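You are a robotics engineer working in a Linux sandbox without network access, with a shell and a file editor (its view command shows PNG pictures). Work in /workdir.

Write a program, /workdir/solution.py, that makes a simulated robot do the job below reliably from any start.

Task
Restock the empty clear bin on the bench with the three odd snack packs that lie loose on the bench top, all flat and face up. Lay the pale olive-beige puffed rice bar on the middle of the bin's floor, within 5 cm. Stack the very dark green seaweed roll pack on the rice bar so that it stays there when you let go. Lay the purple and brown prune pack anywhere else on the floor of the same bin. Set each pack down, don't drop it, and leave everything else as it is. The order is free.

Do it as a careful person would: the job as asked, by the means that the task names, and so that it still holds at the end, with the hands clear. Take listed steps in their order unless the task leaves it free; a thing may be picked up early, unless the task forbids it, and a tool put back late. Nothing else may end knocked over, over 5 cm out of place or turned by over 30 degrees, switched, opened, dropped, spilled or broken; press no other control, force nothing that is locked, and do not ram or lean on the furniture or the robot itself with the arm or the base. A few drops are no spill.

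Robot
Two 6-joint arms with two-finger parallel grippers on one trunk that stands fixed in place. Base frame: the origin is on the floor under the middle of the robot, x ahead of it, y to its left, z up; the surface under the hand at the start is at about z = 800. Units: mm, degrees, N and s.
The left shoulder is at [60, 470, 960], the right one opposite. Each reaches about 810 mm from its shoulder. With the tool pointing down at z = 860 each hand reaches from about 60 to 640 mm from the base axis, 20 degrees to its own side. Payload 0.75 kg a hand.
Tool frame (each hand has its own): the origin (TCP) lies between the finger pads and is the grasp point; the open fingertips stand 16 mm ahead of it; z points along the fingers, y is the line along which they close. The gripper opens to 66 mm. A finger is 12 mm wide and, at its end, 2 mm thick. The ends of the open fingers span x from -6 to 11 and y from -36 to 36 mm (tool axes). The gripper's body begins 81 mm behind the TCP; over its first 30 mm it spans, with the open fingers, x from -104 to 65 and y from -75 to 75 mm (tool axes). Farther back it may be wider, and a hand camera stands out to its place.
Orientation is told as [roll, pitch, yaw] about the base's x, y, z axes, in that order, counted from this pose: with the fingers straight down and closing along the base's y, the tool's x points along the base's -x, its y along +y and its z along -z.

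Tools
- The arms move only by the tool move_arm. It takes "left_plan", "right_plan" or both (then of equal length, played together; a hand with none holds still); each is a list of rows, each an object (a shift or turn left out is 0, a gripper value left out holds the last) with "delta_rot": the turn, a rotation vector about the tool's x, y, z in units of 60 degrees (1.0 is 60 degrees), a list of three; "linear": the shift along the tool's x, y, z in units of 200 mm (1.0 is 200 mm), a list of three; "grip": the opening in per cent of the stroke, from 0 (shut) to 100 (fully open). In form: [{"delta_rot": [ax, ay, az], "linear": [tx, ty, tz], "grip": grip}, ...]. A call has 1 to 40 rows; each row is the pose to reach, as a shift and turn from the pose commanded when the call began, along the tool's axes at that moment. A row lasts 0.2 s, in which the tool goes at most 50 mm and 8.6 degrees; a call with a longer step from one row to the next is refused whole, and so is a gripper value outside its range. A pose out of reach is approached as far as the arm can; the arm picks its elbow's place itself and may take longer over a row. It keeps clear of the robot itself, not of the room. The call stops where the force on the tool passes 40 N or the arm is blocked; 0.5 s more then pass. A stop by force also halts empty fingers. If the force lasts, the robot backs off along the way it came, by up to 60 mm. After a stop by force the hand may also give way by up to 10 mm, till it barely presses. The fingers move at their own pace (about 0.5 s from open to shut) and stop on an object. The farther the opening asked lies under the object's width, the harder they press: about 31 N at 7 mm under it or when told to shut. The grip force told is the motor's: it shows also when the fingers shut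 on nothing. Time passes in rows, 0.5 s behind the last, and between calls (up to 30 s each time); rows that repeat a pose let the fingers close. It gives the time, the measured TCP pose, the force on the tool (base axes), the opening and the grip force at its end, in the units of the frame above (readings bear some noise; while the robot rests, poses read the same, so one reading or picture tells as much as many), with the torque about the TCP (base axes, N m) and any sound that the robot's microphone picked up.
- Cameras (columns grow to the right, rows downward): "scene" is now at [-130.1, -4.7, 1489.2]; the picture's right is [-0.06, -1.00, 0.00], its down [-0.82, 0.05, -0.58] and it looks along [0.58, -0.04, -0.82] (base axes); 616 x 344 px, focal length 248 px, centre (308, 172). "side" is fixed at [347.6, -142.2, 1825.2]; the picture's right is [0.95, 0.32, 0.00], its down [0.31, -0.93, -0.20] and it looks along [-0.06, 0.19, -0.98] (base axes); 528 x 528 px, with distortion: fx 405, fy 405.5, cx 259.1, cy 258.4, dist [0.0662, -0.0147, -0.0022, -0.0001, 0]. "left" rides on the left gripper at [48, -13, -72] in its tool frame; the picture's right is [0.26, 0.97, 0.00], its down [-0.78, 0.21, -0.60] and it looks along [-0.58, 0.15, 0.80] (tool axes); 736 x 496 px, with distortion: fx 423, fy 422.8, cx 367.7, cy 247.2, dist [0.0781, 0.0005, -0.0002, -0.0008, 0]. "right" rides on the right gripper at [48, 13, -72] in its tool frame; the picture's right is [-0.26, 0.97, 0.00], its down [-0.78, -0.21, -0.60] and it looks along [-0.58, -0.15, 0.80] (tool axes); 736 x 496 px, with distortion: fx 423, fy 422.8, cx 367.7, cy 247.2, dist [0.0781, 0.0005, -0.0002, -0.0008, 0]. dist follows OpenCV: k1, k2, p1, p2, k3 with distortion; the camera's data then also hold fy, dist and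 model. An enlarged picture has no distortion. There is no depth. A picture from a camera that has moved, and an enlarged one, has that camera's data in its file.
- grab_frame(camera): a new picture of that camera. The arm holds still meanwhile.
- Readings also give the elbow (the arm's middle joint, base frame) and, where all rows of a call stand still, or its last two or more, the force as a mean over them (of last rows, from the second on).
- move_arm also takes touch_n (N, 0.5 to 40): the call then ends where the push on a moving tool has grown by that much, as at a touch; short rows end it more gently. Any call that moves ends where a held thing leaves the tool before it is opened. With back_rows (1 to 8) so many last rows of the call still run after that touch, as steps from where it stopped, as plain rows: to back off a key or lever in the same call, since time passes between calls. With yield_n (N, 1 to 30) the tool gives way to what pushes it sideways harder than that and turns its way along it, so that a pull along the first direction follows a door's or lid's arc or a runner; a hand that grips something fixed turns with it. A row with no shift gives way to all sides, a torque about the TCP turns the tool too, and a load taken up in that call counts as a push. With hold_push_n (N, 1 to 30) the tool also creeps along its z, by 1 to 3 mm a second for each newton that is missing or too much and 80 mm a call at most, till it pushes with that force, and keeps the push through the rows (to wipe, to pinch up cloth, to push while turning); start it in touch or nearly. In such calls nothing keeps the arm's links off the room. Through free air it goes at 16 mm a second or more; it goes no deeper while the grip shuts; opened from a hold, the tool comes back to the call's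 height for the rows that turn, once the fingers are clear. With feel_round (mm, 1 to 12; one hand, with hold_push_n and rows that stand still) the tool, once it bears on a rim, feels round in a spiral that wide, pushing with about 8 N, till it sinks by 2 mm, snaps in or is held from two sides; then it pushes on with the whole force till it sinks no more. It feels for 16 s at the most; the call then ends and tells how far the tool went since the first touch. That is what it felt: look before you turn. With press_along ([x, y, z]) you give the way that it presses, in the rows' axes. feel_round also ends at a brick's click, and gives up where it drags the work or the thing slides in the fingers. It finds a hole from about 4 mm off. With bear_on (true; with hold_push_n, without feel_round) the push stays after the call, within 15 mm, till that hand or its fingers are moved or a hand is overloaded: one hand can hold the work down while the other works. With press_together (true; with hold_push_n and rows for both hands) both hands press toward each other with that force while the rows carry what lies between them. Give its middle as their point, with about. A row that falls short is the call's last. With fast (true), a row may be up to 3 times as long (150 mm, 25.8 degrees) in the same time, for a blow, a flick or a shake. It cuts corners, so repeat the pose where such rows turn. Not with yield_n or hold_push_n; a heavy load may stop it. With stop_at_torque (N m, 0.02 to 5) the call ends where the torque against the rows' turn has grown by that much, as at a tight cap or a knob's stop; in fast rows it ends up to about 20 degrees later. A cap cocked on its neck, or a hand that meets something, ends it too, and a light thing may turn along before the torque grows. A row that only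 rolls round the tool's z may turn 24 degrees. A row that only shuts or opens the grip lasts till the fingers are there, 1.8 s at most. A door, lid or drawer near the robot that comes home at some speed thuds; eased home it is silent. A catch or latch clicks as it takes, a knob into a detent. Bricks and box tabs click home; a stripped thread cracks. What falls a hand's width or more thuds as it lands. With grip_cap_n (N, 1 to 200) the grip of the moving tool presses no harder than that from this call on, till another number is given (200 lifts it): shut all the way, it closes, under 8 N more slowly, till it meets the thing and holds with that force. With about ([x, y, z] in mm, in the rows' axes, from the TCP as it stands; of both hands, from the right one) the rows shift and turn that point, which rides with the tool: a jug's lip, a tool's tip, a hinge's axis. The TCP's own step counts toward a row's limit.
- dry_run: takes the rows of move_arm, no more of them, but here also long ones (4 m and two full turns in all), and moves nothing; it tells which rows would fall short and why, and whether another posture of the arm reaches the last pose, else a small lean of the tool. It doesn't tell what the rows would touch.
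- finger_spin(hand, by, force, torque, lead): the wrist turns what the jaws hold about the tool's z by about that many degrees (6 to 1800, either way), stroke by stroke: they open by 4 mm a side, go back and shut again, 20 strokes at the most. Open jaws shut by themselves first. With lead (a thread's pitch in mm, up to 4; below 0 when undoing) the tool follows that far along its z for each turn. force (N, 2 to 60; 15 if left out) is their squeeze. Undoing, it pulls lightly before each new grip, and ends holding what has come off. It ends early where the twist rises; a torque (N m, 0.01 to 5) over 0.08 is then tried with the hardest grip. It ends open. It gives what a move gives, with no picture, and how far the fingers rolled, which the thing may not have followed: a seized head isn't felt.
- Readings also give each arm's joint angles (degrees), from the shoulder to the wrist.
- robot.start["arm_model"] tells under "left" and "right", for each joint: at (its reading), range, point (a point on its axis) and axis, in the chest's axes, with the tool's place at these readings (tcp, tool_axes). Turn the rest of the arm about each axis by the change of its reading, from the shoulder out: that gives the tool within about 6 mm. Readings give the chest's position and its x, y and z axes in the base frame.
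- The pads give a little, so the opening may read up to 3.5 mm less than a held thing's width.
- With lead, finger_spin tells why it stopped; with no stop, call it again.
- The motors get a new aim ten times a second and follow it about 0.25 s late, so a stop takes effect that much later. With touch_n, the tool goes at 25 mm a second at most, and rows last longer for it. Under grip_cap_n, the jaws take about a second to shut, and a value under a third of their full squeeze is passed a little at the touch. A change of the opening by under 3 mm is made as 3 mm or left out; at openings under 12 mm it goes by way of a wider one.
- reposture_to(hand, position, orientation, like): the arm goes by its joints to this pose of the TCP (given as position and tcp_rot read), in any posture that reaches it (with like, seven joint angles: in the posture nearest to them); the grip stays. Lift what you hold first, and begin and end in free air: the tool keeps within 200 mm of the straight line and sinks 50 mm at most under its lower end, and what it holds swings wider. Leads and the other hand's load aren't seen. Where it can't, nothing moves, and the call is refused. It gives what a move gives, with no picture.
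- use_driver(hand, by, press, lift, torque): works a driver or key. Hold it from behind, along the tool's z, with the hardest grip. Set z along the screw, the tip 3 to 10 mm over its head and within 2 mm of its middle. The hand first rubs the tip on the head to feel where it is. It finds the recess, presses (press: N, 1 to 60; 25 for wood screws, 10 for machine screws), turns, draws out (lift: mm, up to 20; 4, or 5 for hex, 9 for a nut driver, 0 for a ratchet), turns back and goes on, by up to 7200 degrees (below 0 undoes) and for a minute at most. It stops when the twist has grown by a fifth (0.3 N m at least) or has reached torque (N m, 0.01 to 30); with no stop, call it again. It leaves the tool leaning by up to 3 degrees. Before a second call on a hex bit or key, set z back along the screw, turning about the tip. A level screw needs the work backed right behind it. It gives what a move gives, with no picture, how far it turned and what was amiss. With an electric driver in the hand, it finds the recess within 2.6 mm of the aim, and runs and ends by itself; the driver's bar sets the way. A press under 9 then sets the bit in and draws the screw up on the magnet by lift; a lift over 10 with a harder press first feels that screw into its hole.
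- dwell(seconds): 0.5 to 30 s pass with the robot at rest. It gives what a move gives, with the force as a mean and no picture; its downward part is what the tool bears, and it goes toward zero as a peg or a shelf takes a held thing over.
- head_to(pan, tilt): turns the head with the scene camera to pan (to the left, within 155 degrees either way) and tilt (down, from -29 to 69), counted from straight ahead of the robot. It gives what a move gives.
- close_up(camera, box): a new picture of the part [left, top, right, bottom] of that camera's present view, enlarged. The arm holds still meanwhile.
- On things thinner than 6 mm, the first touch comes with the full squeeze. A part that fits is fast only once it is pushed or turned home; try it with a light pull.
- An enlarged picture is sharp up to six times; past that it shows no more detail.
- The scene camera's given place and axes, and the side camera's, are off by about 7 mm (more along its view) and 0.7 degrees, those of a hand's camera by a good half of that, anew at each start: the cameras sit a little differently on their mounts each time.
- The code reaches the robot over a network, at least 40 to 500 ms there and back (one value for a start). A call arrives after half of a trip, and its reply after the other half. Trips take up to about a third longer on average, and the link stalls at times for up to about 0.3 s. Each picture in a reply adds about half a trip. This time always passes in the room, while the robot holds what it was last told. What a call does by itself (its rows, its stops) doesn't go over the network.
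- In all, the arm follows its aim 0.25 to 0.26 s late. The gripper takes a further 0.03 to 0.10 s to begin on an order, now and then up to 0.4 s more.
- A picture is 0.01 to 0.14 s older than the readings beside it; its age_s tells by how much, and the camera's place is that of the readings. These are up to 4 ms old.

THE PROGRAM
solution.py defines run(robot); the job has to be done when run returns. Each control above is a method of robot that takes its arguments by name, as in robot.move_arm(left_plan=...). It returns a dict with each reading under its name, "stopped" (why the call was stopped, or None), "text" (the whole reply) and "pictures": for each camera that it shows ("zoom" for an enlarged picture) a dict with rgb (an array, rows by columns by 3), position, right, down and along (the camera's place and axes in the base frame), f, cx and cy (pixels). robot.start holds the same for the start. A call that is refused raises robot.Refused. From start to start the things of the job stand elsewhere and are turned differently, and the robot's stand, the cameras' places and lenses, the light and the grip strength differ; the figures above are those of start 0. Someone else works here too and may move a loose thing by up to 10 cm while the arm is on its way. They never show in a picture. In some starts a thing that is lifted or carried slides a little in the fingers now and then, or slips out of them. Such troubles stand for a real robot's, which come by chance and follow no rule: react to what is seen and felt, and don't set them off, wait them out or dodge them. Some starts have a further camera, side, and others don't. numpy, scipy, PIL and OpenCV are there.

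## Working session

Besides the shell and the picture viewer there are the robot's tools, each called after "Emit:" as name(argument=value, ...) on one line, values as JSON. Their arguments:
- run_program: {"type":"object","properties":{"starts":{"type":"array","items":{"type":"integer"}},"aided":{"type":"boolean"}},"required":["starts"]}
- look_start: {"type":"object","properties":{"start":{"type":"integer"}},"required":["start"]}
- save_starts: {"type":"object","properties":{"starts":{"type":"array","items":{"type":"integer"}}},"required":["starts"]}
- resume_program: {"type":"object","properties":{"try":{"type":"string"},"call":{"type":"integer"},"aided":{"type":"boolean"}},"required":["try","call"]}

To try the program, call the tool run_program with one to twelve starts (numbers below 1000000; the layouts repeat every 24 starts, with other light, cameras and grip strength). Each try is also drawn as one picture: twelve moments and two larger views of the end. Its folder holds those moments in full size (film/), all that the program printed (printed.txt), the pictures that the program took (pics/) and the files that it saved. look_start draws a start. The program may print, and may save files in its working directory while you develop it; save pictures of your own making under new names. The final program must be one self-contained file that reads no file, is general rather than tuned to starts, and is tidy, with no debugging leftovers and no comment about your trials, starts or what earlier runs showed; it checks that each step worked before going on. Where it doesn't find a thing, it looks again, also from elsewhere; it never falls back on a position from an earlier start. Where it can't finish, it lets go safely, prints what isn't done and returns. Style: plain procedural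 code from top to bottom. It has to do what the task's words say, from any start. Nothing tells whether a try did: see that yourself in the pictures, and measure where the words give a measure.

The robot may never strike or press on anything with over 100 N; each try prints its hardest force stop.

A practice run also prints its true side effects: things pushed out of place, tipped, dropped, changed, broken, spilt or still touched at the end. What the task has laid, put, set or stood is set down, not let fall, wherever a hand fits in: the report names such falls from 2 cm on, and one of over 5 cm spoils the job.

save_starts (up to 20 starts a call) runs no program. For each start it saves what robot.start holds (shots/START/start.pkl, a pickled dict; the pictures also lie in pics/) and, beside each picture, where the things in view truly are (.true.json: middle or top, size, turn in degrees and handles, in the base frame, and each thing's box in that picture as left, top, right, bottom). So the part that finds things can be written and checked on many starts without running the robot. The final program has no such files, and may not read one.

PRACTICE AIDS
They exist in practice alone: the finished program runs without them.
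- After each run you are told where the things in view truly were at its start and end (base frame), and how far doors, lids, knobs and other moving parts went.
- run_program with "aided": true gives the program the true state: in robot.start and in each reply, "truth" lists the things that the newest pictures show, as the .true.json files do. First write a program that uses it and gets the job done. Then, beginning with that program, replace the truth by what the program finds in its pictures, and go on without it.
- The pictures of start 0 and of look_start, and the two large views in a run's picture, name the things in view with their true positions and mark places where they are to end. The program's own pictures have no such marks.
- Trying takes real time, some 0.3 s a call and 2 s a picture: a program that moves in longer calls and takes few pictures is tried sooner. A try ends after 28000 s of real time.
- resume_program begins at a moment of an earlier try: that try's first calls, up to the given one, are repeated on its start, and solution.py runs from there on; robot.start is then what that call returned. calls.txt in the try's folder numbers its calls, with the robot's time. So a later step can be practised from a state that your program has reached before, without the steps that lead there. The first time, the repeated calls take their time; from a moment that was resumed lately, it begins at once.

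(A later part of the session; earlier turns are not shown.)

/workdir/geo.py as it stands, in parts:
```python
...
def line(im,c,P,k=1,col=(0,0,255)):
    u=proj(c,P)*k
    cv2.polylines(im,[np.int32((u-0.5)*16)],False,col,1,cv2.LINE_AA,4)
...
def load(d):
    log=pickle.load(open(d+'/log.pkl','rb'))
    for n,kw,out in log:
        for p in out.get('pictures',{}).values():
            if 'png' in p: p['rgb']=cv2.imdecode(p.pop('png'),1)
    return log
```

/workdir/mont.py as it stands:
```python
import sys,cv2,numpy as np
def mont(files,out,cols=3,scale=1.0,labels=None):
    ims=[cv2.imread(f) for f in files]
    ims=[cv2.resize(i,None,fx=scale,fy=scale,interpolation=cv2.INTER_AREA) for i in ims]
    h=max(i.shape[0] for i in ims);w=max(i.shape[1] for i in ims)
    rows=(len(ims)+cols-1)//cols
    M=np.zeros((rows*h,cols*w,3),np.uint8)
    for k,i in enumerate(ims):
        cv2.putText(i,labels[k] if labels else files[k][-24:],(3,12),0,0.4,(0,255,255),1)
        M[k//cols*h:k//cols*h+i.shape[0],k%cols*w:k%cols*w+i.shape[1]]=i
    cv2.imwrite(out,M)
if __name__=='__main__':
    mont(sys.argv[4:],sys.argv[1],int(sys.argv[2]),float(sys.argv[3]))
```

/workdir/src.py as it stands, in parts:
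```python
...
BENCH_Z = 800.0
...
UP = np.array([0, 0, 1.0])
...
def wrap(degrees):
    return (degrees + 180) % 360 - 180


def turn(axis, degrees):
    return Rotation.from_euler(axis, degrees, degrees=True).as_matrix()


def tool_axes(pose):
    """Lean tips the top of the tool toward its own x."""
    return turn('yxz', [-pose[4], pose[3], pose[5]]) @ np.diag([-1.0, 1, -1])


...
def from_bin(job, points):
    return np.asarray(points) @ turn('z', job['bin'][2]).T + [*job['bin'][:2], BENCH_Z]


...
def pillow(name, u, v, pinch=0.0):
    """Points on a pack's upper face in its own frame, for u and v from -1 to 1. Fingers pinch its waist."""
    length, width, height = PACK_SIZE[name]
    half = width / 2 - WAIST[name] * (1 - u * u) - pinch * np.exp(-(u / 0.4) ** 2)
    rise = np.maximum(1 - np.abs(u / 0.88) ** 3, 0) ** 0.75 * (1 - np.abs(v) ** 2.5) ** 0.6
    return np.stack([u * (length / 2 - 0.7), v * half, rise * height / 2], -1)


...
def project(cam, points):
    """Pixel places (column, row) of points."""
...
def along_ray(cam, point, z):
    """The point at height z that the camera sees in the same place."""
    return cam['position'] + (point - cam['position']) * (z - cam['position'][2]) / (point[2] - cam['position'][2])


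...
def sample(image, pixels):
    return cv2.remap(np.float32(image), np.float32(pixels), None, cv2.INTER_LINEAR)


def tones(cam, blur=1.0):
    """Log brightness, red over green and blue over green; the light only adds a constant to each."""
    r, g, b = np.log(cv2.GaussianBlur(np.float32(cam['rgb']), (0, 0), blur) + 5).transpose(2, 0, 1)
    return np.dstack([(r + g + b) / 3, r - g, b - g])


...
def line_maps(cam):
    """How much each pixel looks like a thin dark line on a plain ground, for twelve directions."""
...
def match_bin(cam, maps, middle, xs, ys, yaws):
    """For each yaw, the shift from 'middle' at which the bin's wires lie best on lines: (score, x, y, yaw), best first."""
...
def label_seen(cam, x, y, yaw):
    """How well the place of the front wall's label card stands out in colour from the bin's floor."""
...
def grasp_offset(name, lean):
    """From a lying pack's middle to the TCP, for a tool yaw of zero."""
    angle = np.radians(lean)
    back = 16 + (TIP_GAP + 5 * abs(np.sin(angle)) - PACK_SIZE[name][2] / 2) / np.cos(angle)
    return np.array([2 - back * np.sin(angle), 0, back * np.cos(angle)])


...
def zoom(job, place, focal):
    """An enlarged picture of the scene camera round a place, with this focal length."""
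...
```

```bash
cd /workdir && R=runs/014_start3; python mont.py my/a.png 3 0.7 $R/n019.jpg $R/n021.jpg $R/n022.jpg $R/n025.jpg $R/n028.jpg $R/n030.jpg
```

```text
(no output)
```

View /workdir/my/a.png

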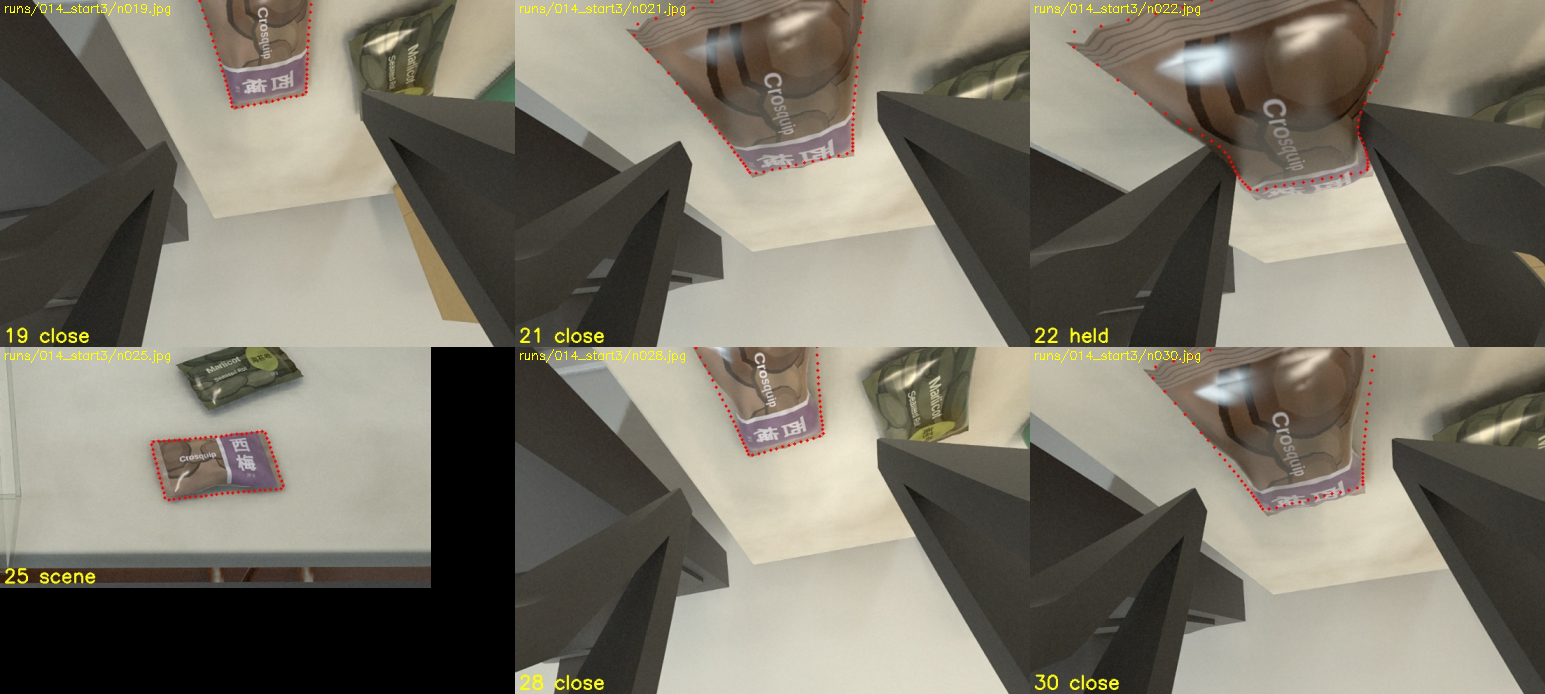

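```bash
cd /workdir && for s in 0 1 2 4 5 6 7 8 9 10 11; do echo -n "$s: "; grep " held " runs/014_start$s/notes.txt | sed -E 's/.*held (.)[a-z]* ([0-9.]+) .*inhand (\[[^]]*\]).*/\1\2\3/' | tr -d '.' | tr '\n' ' '; echo; done; echo; grep -v "feel\|packs\|scene\|held" runs/014_start9/notes.txt | cut -c1-190 | head -60
```

```text
0: r060[-0 1 7] r059[-2 -1 7] r053[1 1 9] r062[1 2 9] p051[11 2 9] p061[ 9 0 11] p065[ 5 6 11] p071[ 5 7 12] s085[ 5 2 10] s082[ 5 2 14] s068[ 6 7 14] s077[ 6 6 14] s091[-1 -1 9] s085[-1 -1 12] s086[ 2 0 12] s083[ 2 0 12] 
1: r051[8 1 7] r063[8 0 9] r055[ 0 -5 10] r078[-1 -6 11] p062[ 5 -4 9] p077[ 2 -4 10] p069[ 6 -2 12] p077[ 5 -4 12] s082[ 3 -2 12] s084[ 1 -1 15] s086[ 3 1 16] s097[ 3 -1 17] 
2: r052[ 4 -1 9] r063[ 4 -2 10] r060[ 0 -0 11] r062[ 0 -0 12] p091[ 5 0 13] p083[ 5 -1 16] p071[ 2 -1 18] p074[ 2 -1 17] p074[ 3 -1 17] s058[ 4 0 16] s049[ 3 0 17] s066[ 1 4 18] s063[ 2 4 18] s066[ 1 4 18] s048[ 2 4 18] 
4: r077[ 1 -1 7] r052[ 1 -1 9] r044[ 0 -1 8] r068[ 0 -2 8] p070[-3 -2 10] p060[-4 3 11] p079[-4 2 8] p089[-4 -0 9] s062[ 7 -4 9] s049[ 5 -0 11] s071[4 2 7] s065[3 0 8] 
5: r076[-9 4 11] r091[-7 3 13] r069[13 9 14] r088[13 10 14] p097[-4 1 12] p100[-4 -1 14] p097[-2 -1 14] p067[-4 -1 14] s094[ 5 0 10] s097[ 4 1 13] s091[ 3 0 13] s091[ 4 -0 12] s085[ 3 -0 13] 
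6: r074[ 3 -2 10] r061[ 3 -2 11] r056[ 3 -1 11] r066[ 3 -2 11] p088[ 3 4 12] p083[ 4 4 12] p087[ 4 3 11] p087[ 4 3 12] s068[ 5 1 10] s089[ 4 -0 12] s081[-1 2 14] s079[-1 0 14] 
7: r074[ 5 -2 4] r055[ 6 -2 5] r069[ 4 -0 6] r077[ 3 -0 7] p079[ 3 -2 11] p090[ 5 3 13] p087[ 3 -2 8] p097[ 3 -3 9] s057[ 2 -5 7] s080[ 3 -4 9] s044[ 7 -2 10] s059[ 7 -2 9] 
8: r052[ 1 -0 5] r050[ 1 -3 7] r057[-0 -3 8] r058[-0 -2 7] r055[-0 -2 7] r078[-0 -1 8] p082[ 4 0 11] p071[ 5 3 12] p085[ 1 1 11] p079[ 0 -0 11] s065[ 2 -3 7] s065[ 1 -1 9] s050[3 3 9] s052[ 3 3 10] s061[3 2 9] 
9: r063[-3 2 5] r064[-1 3 10] r032[173 57 139] r055[-0 -3 6] r083[ 0 -4 9] r063[ 4 2 10] r068[ 4 3 11] r077[ 4 3 11] 239 STOP right stopped in row 3 (right hand): the held thing left the tool; the commanded pose is now the measured one [ 300 -181 840 2 40 133] [-02, -09, 08] p072[ 1 0 10] p065[ 2 1 12] p083[ 1 -2 13] p071[ 1 -1 13] p065[ 1 -1 13] s074[ 2 -0 13] s087[ 3 -0 16] s071[ 0 1 18] s080[ 1 0 18] 
10: r088[3 7 9] r091[ 3 8 11] r088[10 3 10] r073[9 3 9] p078[ 1 3 14] p071[ 4 -5 15] p082[ 1 -4 22] p081[ 1 -4 21] p081[ 1 -4 22] p070[ 0 -4 23] p070[ 1 -3 23] s062[ 2 4 15] s074[ 3 -2 18] s050[-1 5 15] s049[-1 6 15] 
11: r056[4 2 6] r091[5 2 9] r067[4 0 7] r077[5 1 6] p064[-1 2 14] p072[-3 1 17] p086[ 2 -6 16] p083[ 1 -6 15] p083[ 0 -6 16] p082[-0 -6 16] s081[ 6 4 11] s092[ 3 3 14] s068[ 8 3 14] s088[ 9 3 15] 

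6 bin 0.86 [387. 0.6 0.5] T(400.0, 0.0, 0.0) #1
6 TODO [('rice', 'middle'), ('prune', 'aside'), ('seaweed', 'stack')]
6 plan rice middle risk 0.05 0.4 0.0 ('left', 10, 0) [24. 12.] 10 300
21 close rice 0.53 1.00 0.62 eye 1.00 [ 7.7 -4.6 0.9 -4.3 -1.2] #6
25 close rice 0.46 1.00 0.72 eye 1.00 [-1.6 0.8 -0.4 -0. 0.3] #7
31 close rice 0.33 0.94 0.72 eye 1.00 [-1.2 0.3 -0.3 -0.2 -0.1] #8
31 drift left [ 4.9 -3.6 0.1 -4.5 0. ]
36 at grasp [-0.3 0.6 -0.6 -0.2 -0.2 0.2] [-1.7, 0.6, 5.2]
79 bin 0.87 [388.6 -2.6 0. ] T(400.0, 0.0, 0.0) #12
79 TODO [('rice', 'middle'), ('prune', 'aside'), ('seaweed', 'stack')]
79 plan rice middle risk 4.04 4.42 3.95 ('left', 40, 180) [-24. -12.] 20 300
79 push ((1.3635994723957565), 'left', 30, 270, 45, -30)
92 close rice 0.54 0.75 0.65 eye 1.00 [ 8.4 -1.4 -8.5 1. 1.1] #17
96 close rice 0.47 0.73 0.75 eye 1.00 [-2. 3.4 1.2 0.6 4.6] #18
96 drift left [11.4 -1.6 -7.2 -2.9 0. ]
119 bin 0.97 [401. -8.1 -1. ] T(400.0, -4.0, 0.0) #19
119 TODO [('rice', 'middle'), ('prune', 'aside'), ('seaweed', 'stack')]
119 plan rice middle risk 0.05 0.42 0.01 ('left', 10, 180) [24. 12.] 10 300
133 close rice 0.54 1.00 0.65 eye 1.00 [ 1.3 2.1 2.9 -1. 1.4] #24
136 close rice 0.53 0.94 0.72 eye 1.00 [-3.1 -0.2 1. 0.7 2.5] #25
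142 close rice 0.43 0.96 0.72 eye 1.00 [-0.9 -0.5 0.1 0.1 0.1] #26
142 drift left [ 8.6 -0.2 -3.2 -3.1 0. ]
146 at grasp [ 0.2 -0.9 1. 0.2 -0.2 -0.2] [1.2, -0.5, 5.7]
174 bin 0.89 [390.2 -4.3 1.5] T(400.0, -4.0, 0.0) #30
174 plan rice middle risk 0.05 0.41 0.01 ('left', 10, 180) [24. 12.] 10 300
186 bin 0.92 [390.2 -4.3 1. ] T(400.0, -4.0, 0.0) #32
200 down [ 0.7 -1. 3.7 0.2 0.8 0.1] [-9.0, 9.3, 2.1] T(427, 9, 816)
210 bin 0.88 [398.4 -8. -1. ] T(400.0, -4.0, 0.0) #34
210 TODO [('prune', 'aside'), ('seaweed', 'stack')]
210 plan prune aside risk 0.28 0.28 0.22 ('right', 10, 0) [-72. 0.] 10 135
210 push ((0.2577964553121171), 'right', 40, 450, 45, -5)
224 close prune 0.53 0.89 0.82 eye 1.00 [-0.8 2.5 -3. -8.6 10.1] #39
227 close prune 0.52 0.97 0.97 eye 1.00 [ -3.9 8.3 0.5 5.4 -11. ] #40
227 drift right [-4.7 10.7 -2.6 -3.3 0. ]
252 bin 0.86 [386. -4.8 1. ] T(400.0, -4.0, 0.0) #41
252 TODO [('prune', 'aside'), ('seaweed', 'stack')]
252 plan prune aside risk 0.1 0.1 0.06 ('right', 10, 0) [-72. -0.] 10 135
262 close prune 0.53 0.93 0.63 eye 1.00 [ 3.1 -13.4 3.3 1.8 -3.4] #46
265 close prune 0.50 1.00 0.72 eye 1.00 [ 0.7 0.8 -1. -0.3 0.2] #47
268 close prune 0.45 1.00 0.79 eye 1.00 [ 4.3 4.6 -2.7 -0.4 3.2] #48
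268 drift right [ 3.4 2.7 -2.9 -2.1 0. ]
276 at grasp [-0.2 1.3 0.7 -0.1 0. 0.1] [-0.4, -1.3, 5.6]
302 bin 0.91 [399.5 -8.5 -1. ] T(400.0, -4.0, 0.0) #52
302 plan prune aside risk 0.1 0.1 0.06 ('right', 10, 0) [-72. 0.] 10 135
315 bin 0.91 [400.7 -6.4 0. ] T(400.0, -4.0, 0.0) #55
332 down [0.3 0.5 0.9 0.1 0.1 0.1] [2.3, 4.1, 5.7] T(333, -7, 813)
344 bin 0.91 [390.3 -4.7 1.5] T(400.0, -4.0, 0.0) #58
344 TODO [('seaweed', 'stack')]
344 plan seaweed stack risk 0.03 0.04 0.0 ('right', 10, 0) [34. 12.] 10 90
354 close rice 0.55 0.76 0.74 eye 1.00 [ 0.2 -4.5 2.7 2.4 -2.5] #63
357 close rice 0.52 0.76 0.75 eye 1.00 [-0.1 0.5 -0.2 -0.6 -0.7] #64
360 close rice 0.48 0.67 0.76 eye 1.00 [ 1.2 1.7 -2.3 -1.8 0.8] #65
370 close seaweed 0.66 1.00 0.68 eye 1.00 [-3.1 5. 8.7 0.3 -1.9] #66
373 close seaweed 0.60 1.00 0.72 eye 1.00 [ 1. 1.1 0.2 -0.5 0.7] #67
380 close seaweed 0.53 1.00 0.75 eye 1.00 [ 0.1 -1.5 -3.6 0.6 -0.8] #68
380 drift right [ 1.4 7.3 2.4 -1.7 0. ]
388 at grasp [ 0.9 0.6 -0.9 0.1 0.1 -0.2] [1.9, 2.9, 4.8]
417 bin 0.9 [389.7 -4.7 1. ] T(400.0, -4.0, 0.0) #72
425 down [-0.6 0.2 0.7 -0.1 0. 0.1] [2.6, 3.0, 5.5] T(425, 6, 839)
436 bin 0.9 [389.7 -4.7 1. ] T(400.0, -4.0, 0.0) #75
```

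```bash
cd /workdir && R=runs/014_start9; sed -n 1,4p $R/notes.txt; sed -n 13,22p $R/notes.txt; python mont.py my/a.png 3 0.75 $R/n011.jpg $R/n012.jpg $R/n019.jpg $R/n015.jpg $R/n018.jpg $R/n038.jpg
```

```text
6 bin 0.86 [387. 0.6 0.5] T(400.0, 0.0, 0.0) #1
6 scene seaweed 0.62 1.00 1.00 dz 9 [ 375. -351.6 811. -61.5 2.9] T(376, -345, 811, -62) #2
6 scene prune 0.57 1.00 1.00 dz 7 [ 310.5 -190. 811. 45.7 2.8] T(313, -185, 811, 45) #3
6 scene rice 0.62 1.00 1.00 dz 8 [324.8 243.1 814. 91.8 2.4] T(329, 244, 814, -89) #4
40 held rice 0.63 0.56 [-0.9 0.1 1.4] [-0. 7. -1.] 42.0 0.6 T(327, 245, 815) inhand [-3. 2. 5.] est [ 2. -0. 11.] #9
47 feel [0.5, 0.9, 0.0, 0.7, 0.5, 0.3]
51 held rice 0.64 0.53 [ 1.1 -0. 2.5] [ 9. 0. -3.] 42.0 0.3 T(324, 249, 958) inhand [-1. 3. 10.] est [ 4. -0. 12.] #10
59 feel [0.4, 0.1, 0.3, 0.4, 0.4, 0.3]
65 held rice 0.32 0.50 [-1.1 -0.8 1.2] [ 2. -1. 1.] 42.0 0.0 T(404, 164, 812) inhand [173. 57. 139.] est [ 2. -1. 10.] #11
72 feel [0.1, 0.0, 0.2, 0.1, 0.1, 0.1]
79 bin 0.87 [388.6 -2.6 0. ] T(400.0, 0.0, 0.0) #12
79 scene seaweed 0.62 1.00 1.00 dz 9 [ 374.9 -351.6 811. -61.4 3.1] T(376, -345, 811, -62) #13
79 scene prune 0.57 1.00 1.00 dz 7 [ 310.5 -190. 811. 45.7 2.6] T(313, -185, 811, 45) #14
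79 scene rice 0.59 0.91 1.00 dz 7 [397.9 162.4 814. 11.2 2.8] T(404, 164, 812) #15
```

View /workdir/my/a.png

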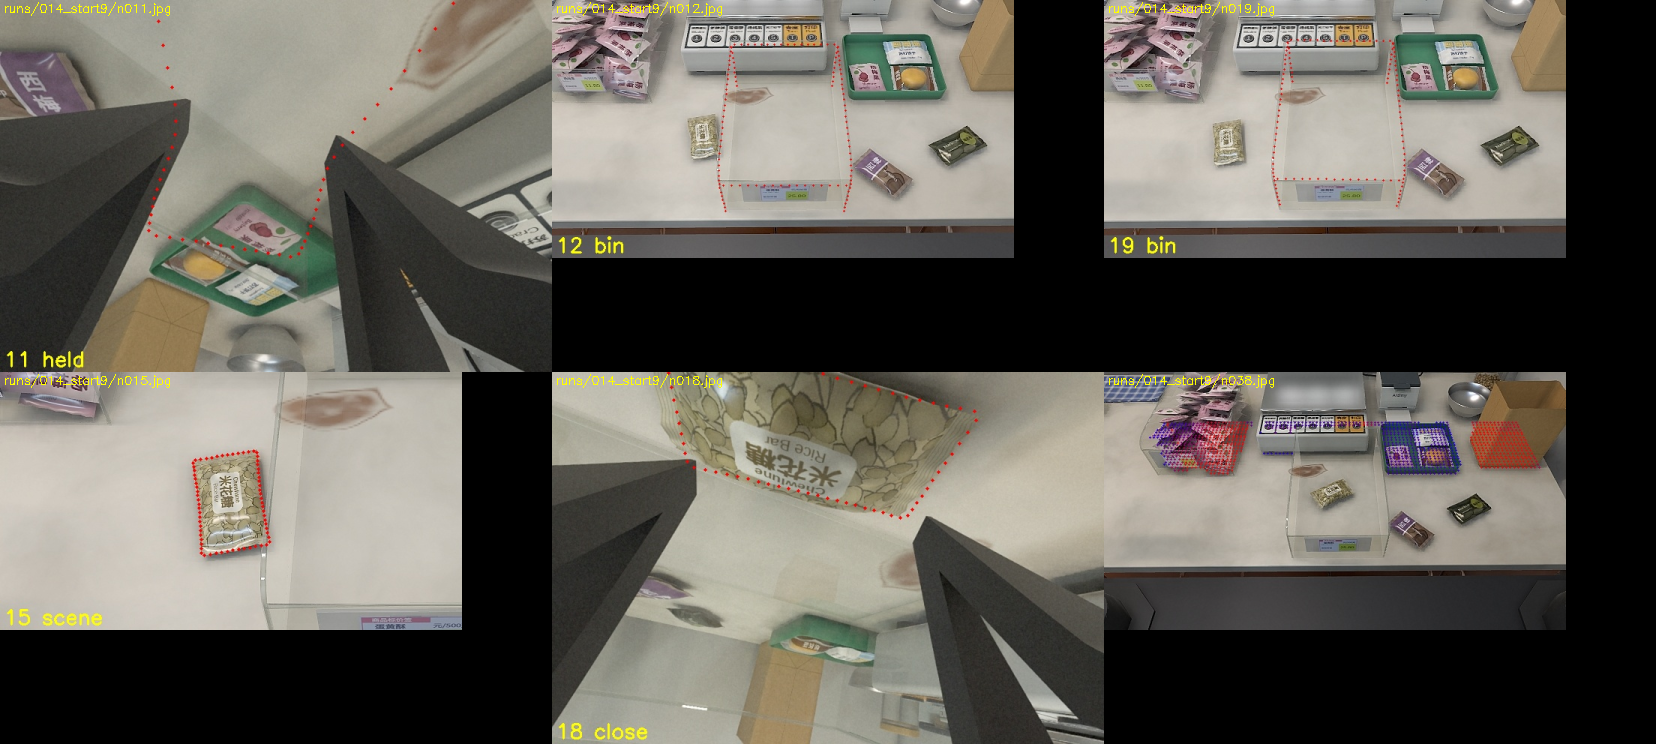

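```bash
cd /workdir && ls runs/014_start9/pics | head -8; cat runs/014_start9/pics/$(ls runs/014_start9/pics | grep left.json | tail -1); grep " held prune" runs/014_start10/notes.txt | cut -c1-150
cat > t20.py <<'EOF'
import glob,re,cv2,json,numpy as np,pickle
seqs=[]
for d in sorted(glob.glob('runs/01[04]_start*')):
    calls=[l.split() for l in open(d+'/calls.txt') if 'grab_frame' in l]
    files={int(f.split('/')[-1][:3]):f for f in glob.glob(d+'/pics/*_left.png')+glob.glob(d+'/pics/*_right.png')}
    nums=sorted(files); k=0; cur=None
    if 0 in files: nums=nums[1:]
    L=[l for l in open(d+'/notes.txt') if l.split()[1] in('held','close')]
    if len(L)!=len(nums): print(d,len(L),len(nums)); continue
    for l,n in zip(L,nums):
        w=l.split()
        if w[1]=='close': cur=None; last=files[n]; continue
        if cur is None: cur=[]; seqs.append((d,w[2],last,cur))
        cur.append((files[n],l.strip()))
pickle.dump(seqs,open('my/held.pkl','wb')); print(len(seqs),sum(len(s[3]) for s in seqs))
EOF
python t20.py
```

```text
000_left.json
000_left.png
000_right.json
000_right.png
000_scene.json
000_scene.png
000_side.json
000_side.png
{"position": [385.6, 52.0, 927.4], "right": [0.7276, 0.6847, -0.0425], "down": [0.497, -0.4834, 0.7206], "along": [0.4728, -0.5454, -0.692], "f": 423.0, "cx": 367.7, "cy": 247.2, "fy": 422.8, "dist": [0.0781, 0.0005, -0.0002, -0.0008, 0], "model": "radial", "age_s": 0.127}116 held prune 0.78 0.47 [-0.9 -2.2 -2.1] [-5. 5. 4.] 42.2 0.5 T(319, -281, 809) inhand [ 1. 3. 14.] est [ 4. 0. 12.] #22
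122 held prune 0.71 0.46 [ 3. 0.3 -0.2] [ 1. -3. 0.] 42.1 0.0 T(318, -291, 954) inhand [ 4. -5. 15.] est [ 7. 1. 12.] #23
134 held prune 0.82 0.50 [ 3.8 -0.1 -1.1] [-2. -8. -1.] 42.1 0.8 T(322, 87, 957) inhand [ 1. -4. 22.] est [ 8. 0. 11.] #24
140 held prune 0.81 0.47 [ 0.5 0.7 -2. ] [ 1. 2. -1.] 42.1 0.4 T(236, 109, 936) inhand [ 1. -4. 21.] est [9. 1. 9.] #27
146 held prune 0.81 0.46 [ 4.2 0.4 -1.2] [-1. -5. -1.] 42.1 0.2 T(306, 97, 955) inhand [ 1. -4. 22.] est [13. 1. 7.] #30
152 held prune 0.70 0.44 [ 1.2 0.6 -1. ] [-0. -1. -0.] 42.1 0.7 T(310, 95, 943) inhand [ 0. -4. 23.] est [14. 2. 6.] #33
167 held prune 0.70 0.44 [ 2. 0.9 -0.9] [ 1. -3. -1.] 42.1 0.7 T(320, 112, 845) inhand [ 1. -3. 23.] est [15. 2. 7.] #36
44 185
```

```bash
cd /workdir && cat > t21.py <<'EOF'
import pickle,re,sys,time
from src import *
seqs=pickle.load(open('my/held.pkl','rb'))
def cam_of(f):
    s=-1 if 'left' in f else 1
    cam=dict(position=np.array([48,13*s,-72.]),right=np.array([-0.26*s,0.966,0]),down=np.array([-0.776,-0.208*s,-0.595]),along=np.array([-0.575,-0.154*s,0.803]),f=423.,cx=367.7,cy=247.2,dist=[0.0781,0.0005,0,0])
    cam['rgb']=cv2.imread(f)[...,::-1]; return cam
def face(cam,name,pose,margin=0):
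    u,v=np.meshgrid(np.arange(-30-margin,31+margin),np.arange(-16-margin//4,17+margin//4))
    z=pillow(name,np.clip(u/52,-0.6,0.6),np.clip(v/29,-0.55,0.55))[...,2]
    flat=sample(cam['light'],project(cam,np.dstack([u,v,z])@pose[0].T+pose[1]))
    fine=cv2.GaussianBlur(flat,(0,0),0.7)-cv2.GaussianBlur(flat,(0,0),3)
    return np.tanh(fine/0.1)
def track(ref,cam,name,held):
    best=(-1,)
    for down,pitch,yaw in itertools.product(range(-2,17,2),range(-15,16,5),(-5,0,5)):
        rot=turn('yz',[pitch,yaw])@held[0]; pos=held[1]+[0,0,down]
        m=cv2.matchTemplate(face(cam,name,(rot,pos),16),ref,cv2.TM_CCOEFF_NORMED)
        _,sc,_,(c,r)=cv2.minMaxLoc(m)
        sc2=sc-0.003*abs(down)-0.002*abs(pitch)-0.002*abs(yaw)
        if sc2>best[0]: best=(sc2,sc,pos+rot@[c-16,r-4,0]-held[1],pitch,yaw)
    return best
for d,name,last,cur in seqs:
    L=[l for l in open(d+'/notes.txt')]; i=[k for k,l in enumerate(L) if l.strip()==cur[0][1]][0]
    lean=int(re.search(r"\('\w+', (-?\d+)",[l for l in L[:i] if ' plan ' in l][-1]).group(1))
    A=tool_axes([0,0,0,0,lean,0]); held=(A.T,A.T@(-grasp_offset(name,lean)-2*UP))
    cams=[cam_of(f) for f,_ in cur]
    for c in cams: c['light']=tones(c,1.5)[...,0]
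    ref=face(cams[0],name,held); out=[]
    t=time.time()
    for c,(f,l) in zip(cams[1:],cur[1:]):
        b=track(ref,c,name,held); out.append(f"{b[1]:.2f}({b[2][0]:.0f},{b[2][2]:.0f},{b[3]})")
    print(d[5:].replace('_start','.'),name[0],lean,' '.join(out))
print(time.time()-t)
EOF
python t21.py
```

```text
010.12 r 20 0.78(0,4,0) 0.82(0,4,0) 0.80(0,4,0)
010.12 p 20 0.86(1,2,0) 0.82(0,4,0) 0.83(2,1,0)
010.12 s 10 0.83(-1,6,-5) 0.85(-1,6,-5) 0.85(-1,6,-5)
010.13 r 0 0.80(-1,4,0) 0.77(-2,6,0) 0.77(1,4,5)
010.13 p 10 0.85(-2,4,-5) 0.61(2,-0,0) 0.60(0,6,5) 0.61(0,4,0)
010.13 s 30 0.72(4,-2,0) 0.51(-3,12,0)
010.13 s 10 0.62(0,6,0) 0.30(1,-2,0)
014.0 r 20 0.81(-3,5,-5) 0.72(0,2,0) 0.78(2,-1,0)
014.0 p 30 0.64(1,-0,-5) 0.55(-7,12,-15) 0.56(-4,7,-15)
014.0 s 20 0.69(-1,8,0) 0.66(0,8,0) 0.65(0,8,0)
014.0 s 0 0.78(1,4,0) 0.77(-2,8,-5) 0.76(-2,8,-5)
014.1 r 20 0.74(-3,9,-5) 0.80(-1,8,-5) 0.80(-1,8,-5)
014.1 p 30 0.76(1,2,0) 0.64(2,1,0) 0.63(2,1,0)
014.1 s 10 0.62(1,4,0) 0.62(-1,8,0) 0.65(-1,8,0)
014.10 r 10 0.87(0,2,0) 0.78(1,2,0) 0.80(1,2,0)
014.10 p 10 0.78(2,-0,0) 0.55(2,2,0) 0.54(2,-0,0) 0.56(2,2,0) 0.59(-1,6,-5) 0.59(-1,6,-5)
014.10 s 20 0.42(-2,9,-5) 0.44(0,6,-5) 0.44(0,6,-5)
014.11 r 20 0.70(-1,4,-5) 0.85(-1,4,-10) 0.88(-1,4,-10)
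014.11 p -10 0.87(1,2,10) 0.75(1,6,15) 0.65(1,6,15) 0.65(1,6,15) 0.70(1,6,15)
014.11 s 10 0.83(-1,6,0) 0.81(-2,8,0) 0.82(-2,8,0)
014.2 r 0 0.76(-1,4,0) 0.69(0,4,5) 0.69(0,4,5)
014.2 p 30 0.71(0,4,0) 0.70(1,4,0) 0.71(-2,7,0) 0.72(-2,7,0)
014.2 s 30 0.67(2,1,0) 0.69(3,0,0) 0.69(3,0,0) 0.69(3,0,0) 0.69(3,0,0)
014.3 r 20 0.84(1,2,0) 0.86(-1,4,-5) 0.82(-1,4,-5)
014.3 p 30 
014.4 r 10 0.85(0,4,0) 0.81(0,4,0) 0.84(-3,8,-5)
014.4 p 10 0.78(0,2,0) 0.59(-4,7,0) 0.63(-4,7,0)
014.4 s 20 0.76(3,1,0) 0.52(5,-2,0) 0.57(1,4,-10)
014.5 r 10 0.60(0,4,0) 0.73(-3,8,-5) 0.72(1,4,0)
014.5 p 10 0.84(1,2,5) 0.75(2,1,10) 0.72(2,1,10)
014.5 s 10 0.78(0,4,0) 0.62(-1,6,0) 0.62(-1,6,0) 0.61(-1,6,0)
014.6 r 20 0.74(-1,2,-5) 0.76(0,2,-5) 0.76(0,2,-5)
014.6 p 10 0.82(2,-0,0) 0.85(1,2,0) 0.85(1,2,0)
014.6 s 0 0.79(-2,6,0) 0.65(-2,10,5) 0.69(-2,10,5)
014.7 r 10 0.82(-1,4,0) 0.77(0,4,0) 0.75(2,2,0)
014.7 p 10 0.79(-1,4,0) 0.59(2,1,5) 0.60(2,1,5)
014.7 s 30 0.77(0,6,0) 0.72(3,3,0) 0.72(1,6,0)
014.8 r 10 0.77(0,2,0) 0.75(-1,4,0) 0.74(-1,4,0) 0.75(-1,4,0) 0.76(-1,4,0)
014.8 p 10 0.88(1,2,0) 0.82(2,2,0) 0.81(2,2,0)
014.8 s 20 0.54(6,-4,0) 0.48(3,3,0) 0.55(6,-2,0) 0.57(5,0,0)
014.9 r 10 0.64(0,8,-5) 0.17(-9,2,5)
014.9 r 10 0.77(-3,8,-5) 0.78(-4,10,-5) 0.75(0,6,0) 0.76(0,6,0)
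014.9 p 10 0.82(0,2,0) 0.77(-1,4,0) 0.78(-1,4,0) 0.80(-1,4,0)
014.9 s 10 0.78(-2,6,0) 0.63(0,6,0) 0.63(0,6,0)
1.07084059715271
```

```bash
cd /workdir && grep -v "feel\|packs\|bin" runs/014_start0/notes.txt | sed -n '29,70p' | cut -c1-150; for s in 7 8; do grep -B2 -A5 "close [a-z]* 0.0" runs/014_start$s/notes.txt | grep -v "bin\|packs" | cut -c1-150; done
```

```text
136 scene rice 0.60 0.96 1.00 dz 1 [404.6 26.2 818. 148.3 7.5] T(395, 29, 816) #26
142 held prune 0.71 0.50 [1.2 0.3 0.5] [-2. -4. 4.] 42.0 0.3 T(453, 102, 859) inhand [ 5. 7. 12.] est [ 4. 0. 14.] #27
154 down [-0.6 -0.2 -4.6 0. -0.1 0.2] [7.9, 10.3, 3.5] T(454, 105, 813)
163 scene seaweed 0.62 1.00 1.00 dz 12 [ 465.3 -317.6 811. -67.7 8.9] T(457, -312, 811, -68) #29
163 scene prune 0.57 0.96 1.00 dz 4 [ 461.5 104.3 815. -122.8 1.9] T(455, 105, 813) #30
163 scene rice 0.55 0.94 1.00 dz 2 [404.7 26.6 818. 148.2 7.2] T(395, 29, 816) #31
163 TODO [('seaweed', 'stack')]
163 plan seaweed stack risk 0.06 0.07 0.01 ('right', 20, 0) [-25. -15.] 20 330
172 close rice 0.50 1.00 0.62 eye 1.00 [ -7. -16.7 -6.5 -4.7 -3.2] #33
177 close rice 0.51 0.94 0.71 eye 1.00 [ 2.1 0.2 1.9 0.4 -2.5] #34
181 close rice 0.51 0.90 0.71 eye 1.00 [ 0.1 0.7 0.4 -0. -0.3] #35
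181 drift right [-10.6 -1.9 -3.3 -6.4 0. ]
189 close seaweed 0.64 1.00 0.65 eye 1.00 [-1.4 4.4 5.5 3. -6.9] #36
192 close seaweed 0.57 0.98 0.71 eye 1.00 [ 2. -0.8 -0.4 -0.1 -0.1] #37
194 close seaweed 0.53 0.88 0.72 eye 1.00 [ 1.2 -0.5 -0.5 -0.1 0.2] #38
194 drift right [-8.8 1.2 1.4 -3.6 0. ]
197 at grasp [-0.3 0.8 0.2 0.1 0.1 -0. ] [1.9, 1.4, 5.9]
200 held seaweed 0.85 0.49 [-2.7 0.5 -1.8] [2. 1. 0.] 42.3 0.3 T(456, -313, 810) inhand [ 5. 2. 10.] est [-1. 1. 12.] #39
204 held seaweed 0.82 0.57 [-1.2 -0.7 5. ] [4. 4. 1.] 42.0 0.4 T(455, -318, 946) inhand [ 5. 2. 14.] est [-2. -0. 17.] #40
208 held seaweed 0.68 0.69 [-1.5 -0.5 2.7] [ 3. -0. -1.] 42.0 0.0 T(388, 25, 965) inhand [ 6. 7. 14.] est [-4. -1. 20.] #41
215 scene rice 0.55 0.96 1.00 dz 1 [404.7 26.6 818. 148.1 7.3] T(395, 29, 816) #43
220 held seaweed 0.77 0.69 [-1.7 -0.7 3.8] [ 1. -1. -1.] 42.0 0.7 T(387, 33, 880) inhand [ 6. 6. 14.] est [-4. -1. 21.] #44
227 down [-0.6 -0.4 -0.9 0.4 0. -0. ] [-4.6, -7.6, -0.1] T(383, 34, 838)
236 scene seaweed 0.55 0.82 1.00 dz 13 [405.9 33.2 815. -5.1 9.1] T(382, 33, 836) #46
236 scene prune 0.56 0.92 0.87 dz 4 [ 461.5 104.9 815. -122.9 2.6] T(455, 105, 813) #47
236 scene rice 0.26 0.16 0.75 dz 3 [453.1 -16.4 818. 135.1 0.6] T(395, 29, 816) #48
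236 scene rice 0.22 0.06 0.50 dz 5 [346.5 -7. 818. 0.2 1.1] T(395, 29, 816) #49
236 scene rice 0.19 0.65 1.00 dz -3 [ 640.3 -390.4 814. -0.1 4.7] T(395, 29, 816) #50
236 TODO [('seaweed', 'stack')]
236 plan seaweed stack risk 0.05 0.07 0.02 ('left', 0, 180) [-25. -15.] 0 255
246 close rice 0.21 0.13 0.78 eye 1.00 [-18. -36.7 -1. 7.1 -7.1] #52
254 close seaweed 0.40 0.92 0.54 eye 1.00 [14.1 3.8 -3.7 1.5 -1.4] #53
258 close seaweed 0.46 0.91 0.69 eye 1.00 [-2.4 -1.2 0.5 -0.6 2.8] #54
261 close seaweed 0.42 0.81 0.69 eye 1.00 [-0.9 -0.3 0.2 0.1 0.4] #55
261 drift left [-0.4 0.3 -4.2 2. 0. ]
264 at grasp [ 0.5 -0.7 -0.5 0. -0. -0.1] [3.4, -4.0, 4.8]
267 held seaweed 0.91 0.51 [ 0.2 0.9 -3.6] [ 6. 7. -0.] 42.3 0.8 T(382, 33, 836) inhand [-1. -1. 9.] est [2. 0. 8.] #56
271 held seaweed 0.85 0.49 [ 2.5 0. -1. ] [ 4. 3. -1.] 42.0 0.6 T(380, 35, 948) inhand [-1. -1. 12.] est [4. 0. 7.] #57
276 held seaweed 0.86 0.51 [ 1.2 0.4 -0.6] [ 2. 1. -2.] 42.0 0.7 T(392, 24, 967) inhand [ 2. 0. 12.] est [5. 1. 7.] #58
276 scene rice 0.58 0.96 1.00 dz 3 [402.9 28. 818. 146.8 8.3] T(393, 31, 816) #60
282 held seaweed 0.83 0.51 [-0.9 -0. 0.6] [ 0. -0. 0.] 42.0 0.7 T(395, 20, 876) inhand [ 2. 0. 12.] est [5. 1. 7.] #61
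288 down [-1.4 -0.3 1. 0. 0.5 -0.1] [11.0, -16.0, 1.4] T(393, 21, 838)
86 plan prune aside risk 0.24 0.24 0.03 ('right', 10, 0) [-60. 24.] 30 90
94 close prune 0.58 1.00 0.68 eye 1.00 [ 6.2 -6.7 6.8 -0.8 -2. ] #19
97 close prune 0.01 0.06 0.93 eye 1.00 [22.5 -9.4 2.3 4.4 -1.1] #20
104 scene seaweed 0.60 1.00 1.00 dz 14 [ 358.1 -142.2 811. 130.8 5.8] T(362, -144, 811, 129) #22
104 scene prune 0.61 0.96 1.00 dz 7 [ 342.2 -352.4 811. 15.5 3.7] T(346, -355, 811, 14) #23
104 scene rice 0.60 1.00 1.00 dz 8 [436.9 128.5 818. 88.7 4. ] T(442, 125, 816) #24
142 plan prune aside risk 0.07 0.07 0.01 ('right', 10, 180) [-72. -0.] 10 135
150 close prune 0.55 1.00 0.82 eye 1.00 [ 21.7 -11.3 1.8 2. -0.4] #30
153 close prune 0.01 0.00 0.82 eye 1.00 [17.4 -3.9 0.6 -3.1 -2.6] #31
161 scene seaweed 0.64 0.99 1.00 dz 15 [ 294.4 -180.1 811. -64. 9. ] T(310, -184, 811, -65) #33
161 scene prune 0.58 0.94 1.00 dz 7 [ 295.9 -386.4 811. -174.7 3.7] T(315, -394, 811, -176) #34
161 scene rice 0.58 0.96 1.00 dz 5 [406.2 18.4 818. 116.2 1.1] T(419, 15, 816) #35
```

```bash
cd /workdir && cat > t22.py <<'EOF'
import glob,json,pickle,re
from src import *
D=[]
for d in sorted(glob.glob('runs/01[04]_start*')):
    fs=[f for f in sorted(glob.glob(d+'/pics/*zoom.json')) if 500<json.load(open(f))['f']<600]
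    L=[l for l in open(d+'/notes.txt') if l.split()[1]=='bin']
    if len(fs)!=len(L): print(d,len(fs),len(L)); continue
    E=[]
    for l in [l for l in open(d+'/notes.txt') if l.split()[1]=='scene'][:3]:
        e=np.array(re.search(r'\[(.*)\]',l).group(1).split(),float)[:2]-np.array(eval(re.search(r'T(\(.*\))',l).group(1)))[:2]; E.append(e)
    for f,l in list(zip(fs,L))[:9]:
        D.append((d,f,np.array(eval(re.search(r'T(\(.*\))',l).group(1))),np.array(re.search(r'\[(.*)\]',l).group(1).split(),float),np.mean(E,0)))
pickle.dump(D,open('my/bins.pkl','wb')); print(len(D))
def load(f):
    c={k:(np.array(v) if isinstance(v,list) else v) for k,v in json.load(open(f)).items()}; c['rgb']=cv2.imread(f[:-4]+'png')[...,::-1]; return c
ims=[];seen=set()
for d,f,T,e,E in D:
    if d in seen: continue
    seen.add(d); print(d[5:], [tuple(int(v) for v in (x[3][:2]-x[2][:2]-x[4]).round()) for x in D if x[0]==d])
    if len(ims)<9:
        cam=load(f); job={'bin':e}
        y,z=np.meshgrid(np.arange(125,-125,-0.5),np.arange(135,-10,-0.5))
        im=sample(cam['rgb'],project(cam,from_bin(job,np.dstack([0*y-159,y,z])))).astype(np.uint8)[...,::-1].copy()
        for zz in range(0,130,20): cv2.putText(im,str(zz),(0,int((135-zz)*2)+4),0,0.4,(0,0,255)); cv2.line(im,(25,(135-zz)*2),(35,(135-zz)*2),(0,0,255))
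        ims.append(im)
cv2.imwrite('my/a.png',np.vstack([np.hstack(ims[i:i+3]) for i in (0,3,6)]))
EOF
python t22.py
```

```text
117
010_start12 [(2, 0), (0, 0), (0, 0), (0, 0), (0, 0), (0, 0), (0, 0)]
010_start13 [(-1, 0), (-1, 0), (-1, 2), (-1, 0), (-1, 0), (-1, 2), (-1, 0), (-1, 0), (-1, 0)]
014_start0 [(0, 3), (1, 5), (1, 5), (1, 3), (-1, 2), (2, 5), (-1, 2), (2, 3), (-1, 2)]
014_start1 [(5, -2), (5, -2), (5, -2), (5, -2), (5, -2), (5, -2), (5, -2)]
014_start10 [(2, 0), (0, 0), (0, 0), (-87, 0), (18, 0), (2, -1), (2, -3), (1, -3), (1, -3)]
014_start11 [(1, 0), (-1, 0), (-12, 4), (-1, 1), (0, 4), (0, 4), (0, 0), (0, 4), (0, 0)]
014_start2 [(-1, -2), (-1, -4), (-1, -2), (0, -2), (-1, -2), (-1, -2), (-7, -4), (0, -2), (0, -2)]
014_start3 [(-1, 2), (0, 0), (2, 2), (0, 2), (0, 2), (0, 2), (0, 2), (0, 2), (2, 2)]
014_start4 [(-2, 4), (-2, 4), (-2, 4), (-2, 4), (-2, 6), (-2, 4), (-2, 4), (-2, 4)]
014_start5 [(5, 1), (5, 1), (2, -3), (2, -3), (-5, -1), (2, -3), (2, -3), (-5, -1)]
014_start6 [(1, 0), (1, 0), (1, 0), (1, 0), (1, 0), (1, 0), (1, 0)]
014_start7 [(0, 2), (0, 2), (2, 0), (0, 2), (1, 0), (1, 0), (1, 0), (1, 0)]
014_start8 [(4, -3), (-8, 0), (4, -3), (-2, -3), (-2, -3), (-2, -3), (-2, -3), (-2, -3), (-2, -3)]
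014_start9 [(-10, 5), (-9, 2), (4, 0), (-7, 4), (-7, 4), (1, 0), (-11, 3), (2, 0), (3, 2)]
```

View /workdir/my/a.png

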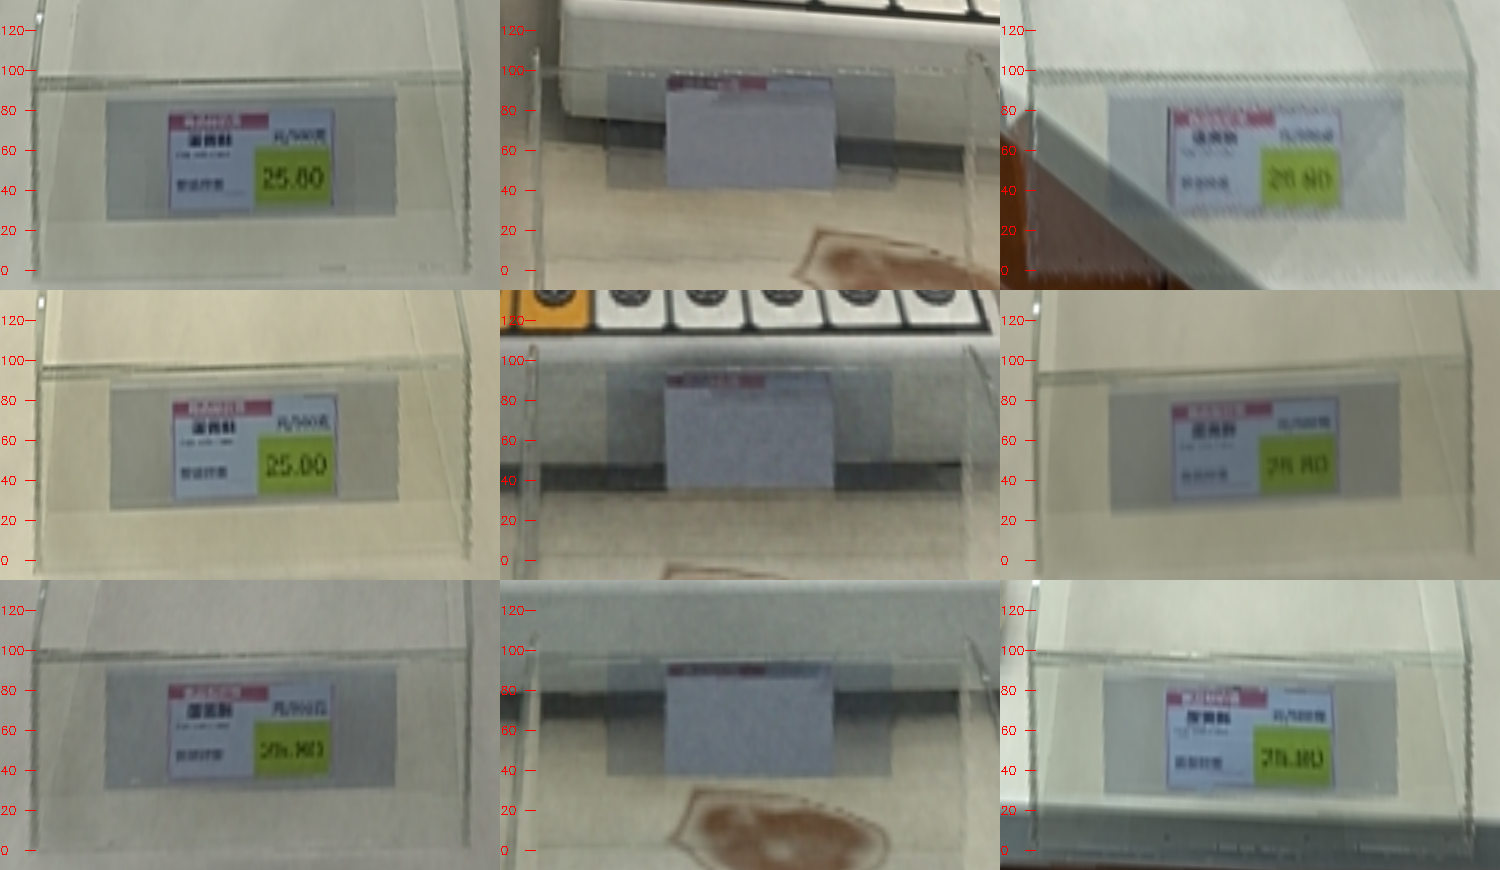

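```bash
cd /workdir && cat > t23.py <<'EOF'
import json,pickle,sys,time
import src
from src import *
from multiprocessing import Pool
D=pickle.load(open('my/bins.pkl','rb'))
def load(f):
    c={k:(np.array(v) if isinstance(v,list) else v) for k,v in json.load(open(f)).items()}; c['rgb']=cv2.imread(f[:-4]+'png')[...,::-1]; return c
base=src.bin_wires
def wires(extra,front):
    def w():
        wires = [*front, [(158, -108, 125), (158, 108, 125)], *extra]
        for y in (-108, 108):
            wires += [[(158, y, 125), (0, y, 125)],[(0, y, 125), (-120, y, 125), (-140, y, 120), (-153, y, 109), (-158, y, 95)],[(-158, y, 95), (-158, y, 0)], [(158, y, 125), (158, y, 0)]]
        points, ahead, number = [], [], []
        for k, wire in enumerate(wires):
            for a, b in zip(np.array(wire, float), np.array(wire[1:], float)):
                count = int(np.linalg.norm(b - a) / 14) + 1
                points += [a + (b - a) * (i + 0.5) / count for i in range(count)]; ahead += [(b - a) / np.linalg.norm(b - a)] * count; number += [k] * count
        return np.array(points), np.array(ahead), np.array(number)
    return w
full=[[(-158,-108,95),(-158,108,95)]]; split=[[(-158,-108,95),(-158,-45,95)],[(-158,45,95),(-158,108,95)]]
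card=[[(-161,-40,79),(-161,40,79)],[(-161,-40,34),(-161,40,34)]]
def search(cam,middle,half,yaws,zs,near):
    maps, found = line_maps(cam), []
    wide = ndimage.maximum_filter(maps, (1, 5, 5))
    xs, ys = [np.arange(-h, h + 1, 7) for h in half]
    for _, x, y, yaw in match_bin(cam, wide, np.r_[middle, BENCH_Z], xs, ys, yaws)[:3]:
        for z in BENCH_Z + np.array(zs):
            start = along_ray(cam, np.array([x, y, BENCH_Z]), z)
            score, *place, turned = match_bin(cam, maps, start, near, near, yaw + np.arange(-2, 2.1, 0.5))[0]
            place = along_ray(cam, np.r_[place, z], BENCH_Z)[:2]
            found.append((score + 0.2 * label_seen(cam, *place, turned), *place, turned,z-800))
    return max(found)
V={'base':([],full,[-14,0,14],np.arange(-8,8.1,1.6)),'wider':([],full,[-14,0,14],np.arange(-16,16.1,1.6)),'z':([],full,[-21,-14,-7,0,7,14,21],np.arange(-16,16.1,1.6)),'split':([],split,[-14,0,14],np.arange(-16,16.1,1.6)),'card':(card,full,[-14,0,14],np.arange(-16,16.1,1.6))}
def one(a):
    v,(d,f,T,e,E)=a; cv2.setNumThreads(1)
    src.bin_wires=wires(*V[v][:2]); r=search(load(f),T[:2]+E+[3,-2],(105,105),T[2]+1+np.arange(-15,16,3),*V[v][2:])
    return np.r_[np.array(r[1:3])-T[:2]-E,wrap(r[3]-T[2]),r[0],r[4]]
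with Pool(4) as p:
  for v in V:
    R=np.array(p.map(one,[(v,x) for x in D])); e=np.hypot(R[:,0],R[:,1])
    print(v,'median',np.median(e).round(1),'>6:',(e>6).sum(),'>10:',(e>10).sum(),'max',e.max().round(),'yaw',np.abs(R[:,2]).mean().round(2),'minscore',R[:,3].min().round(2),'z',np.round(np.percentile(R[:,4],[5,50,95])),[D[i][0][9:] for i in np.nonzero(e>6)[0]])
EOF
nproc; time OMP_NUM_THREADS=1 python t23.py
```

```text
2
base median 2.4 >6: 14 >10: 7 max 88.0 yaw 0.66 minscore 0.78 z [-14.   0.  14.] ['start10', 'start10', 'start11', 'start11', 'start11', 'start11', 'start9', 'start9', 'start9', 'start9', 'start9', 'start9', 'start9', 'start9']
wider median 2.4 >6: 3 >10: 2 max 88.0 yaw 0.62 minscore 0.78 z [-14.   0.  14.] ['start10', 'start10', 'start9']
z median 2.2 >6: 3 >10: 2 max 88.0 yaw 0.59 minscore 0.79 z [-7.  0.  7.] ['start10', 'start10', 'start9']
split median 2.2 >6: 2 >10: 2 max 88.0 yaw 0.58 minscore 0.77 z [-14.   0.  14.] ['start10', 'start10']
card median 2.2 >6: 5 >10: 2 max 88.0 yaw 0.59 minscore 0.74 z [-14.   0.  14.] ['start10', 'start10', 'start5', 'start5', 'start5']
real	5m38.871s
user	10m51.550s
sys	0m7.859s
```

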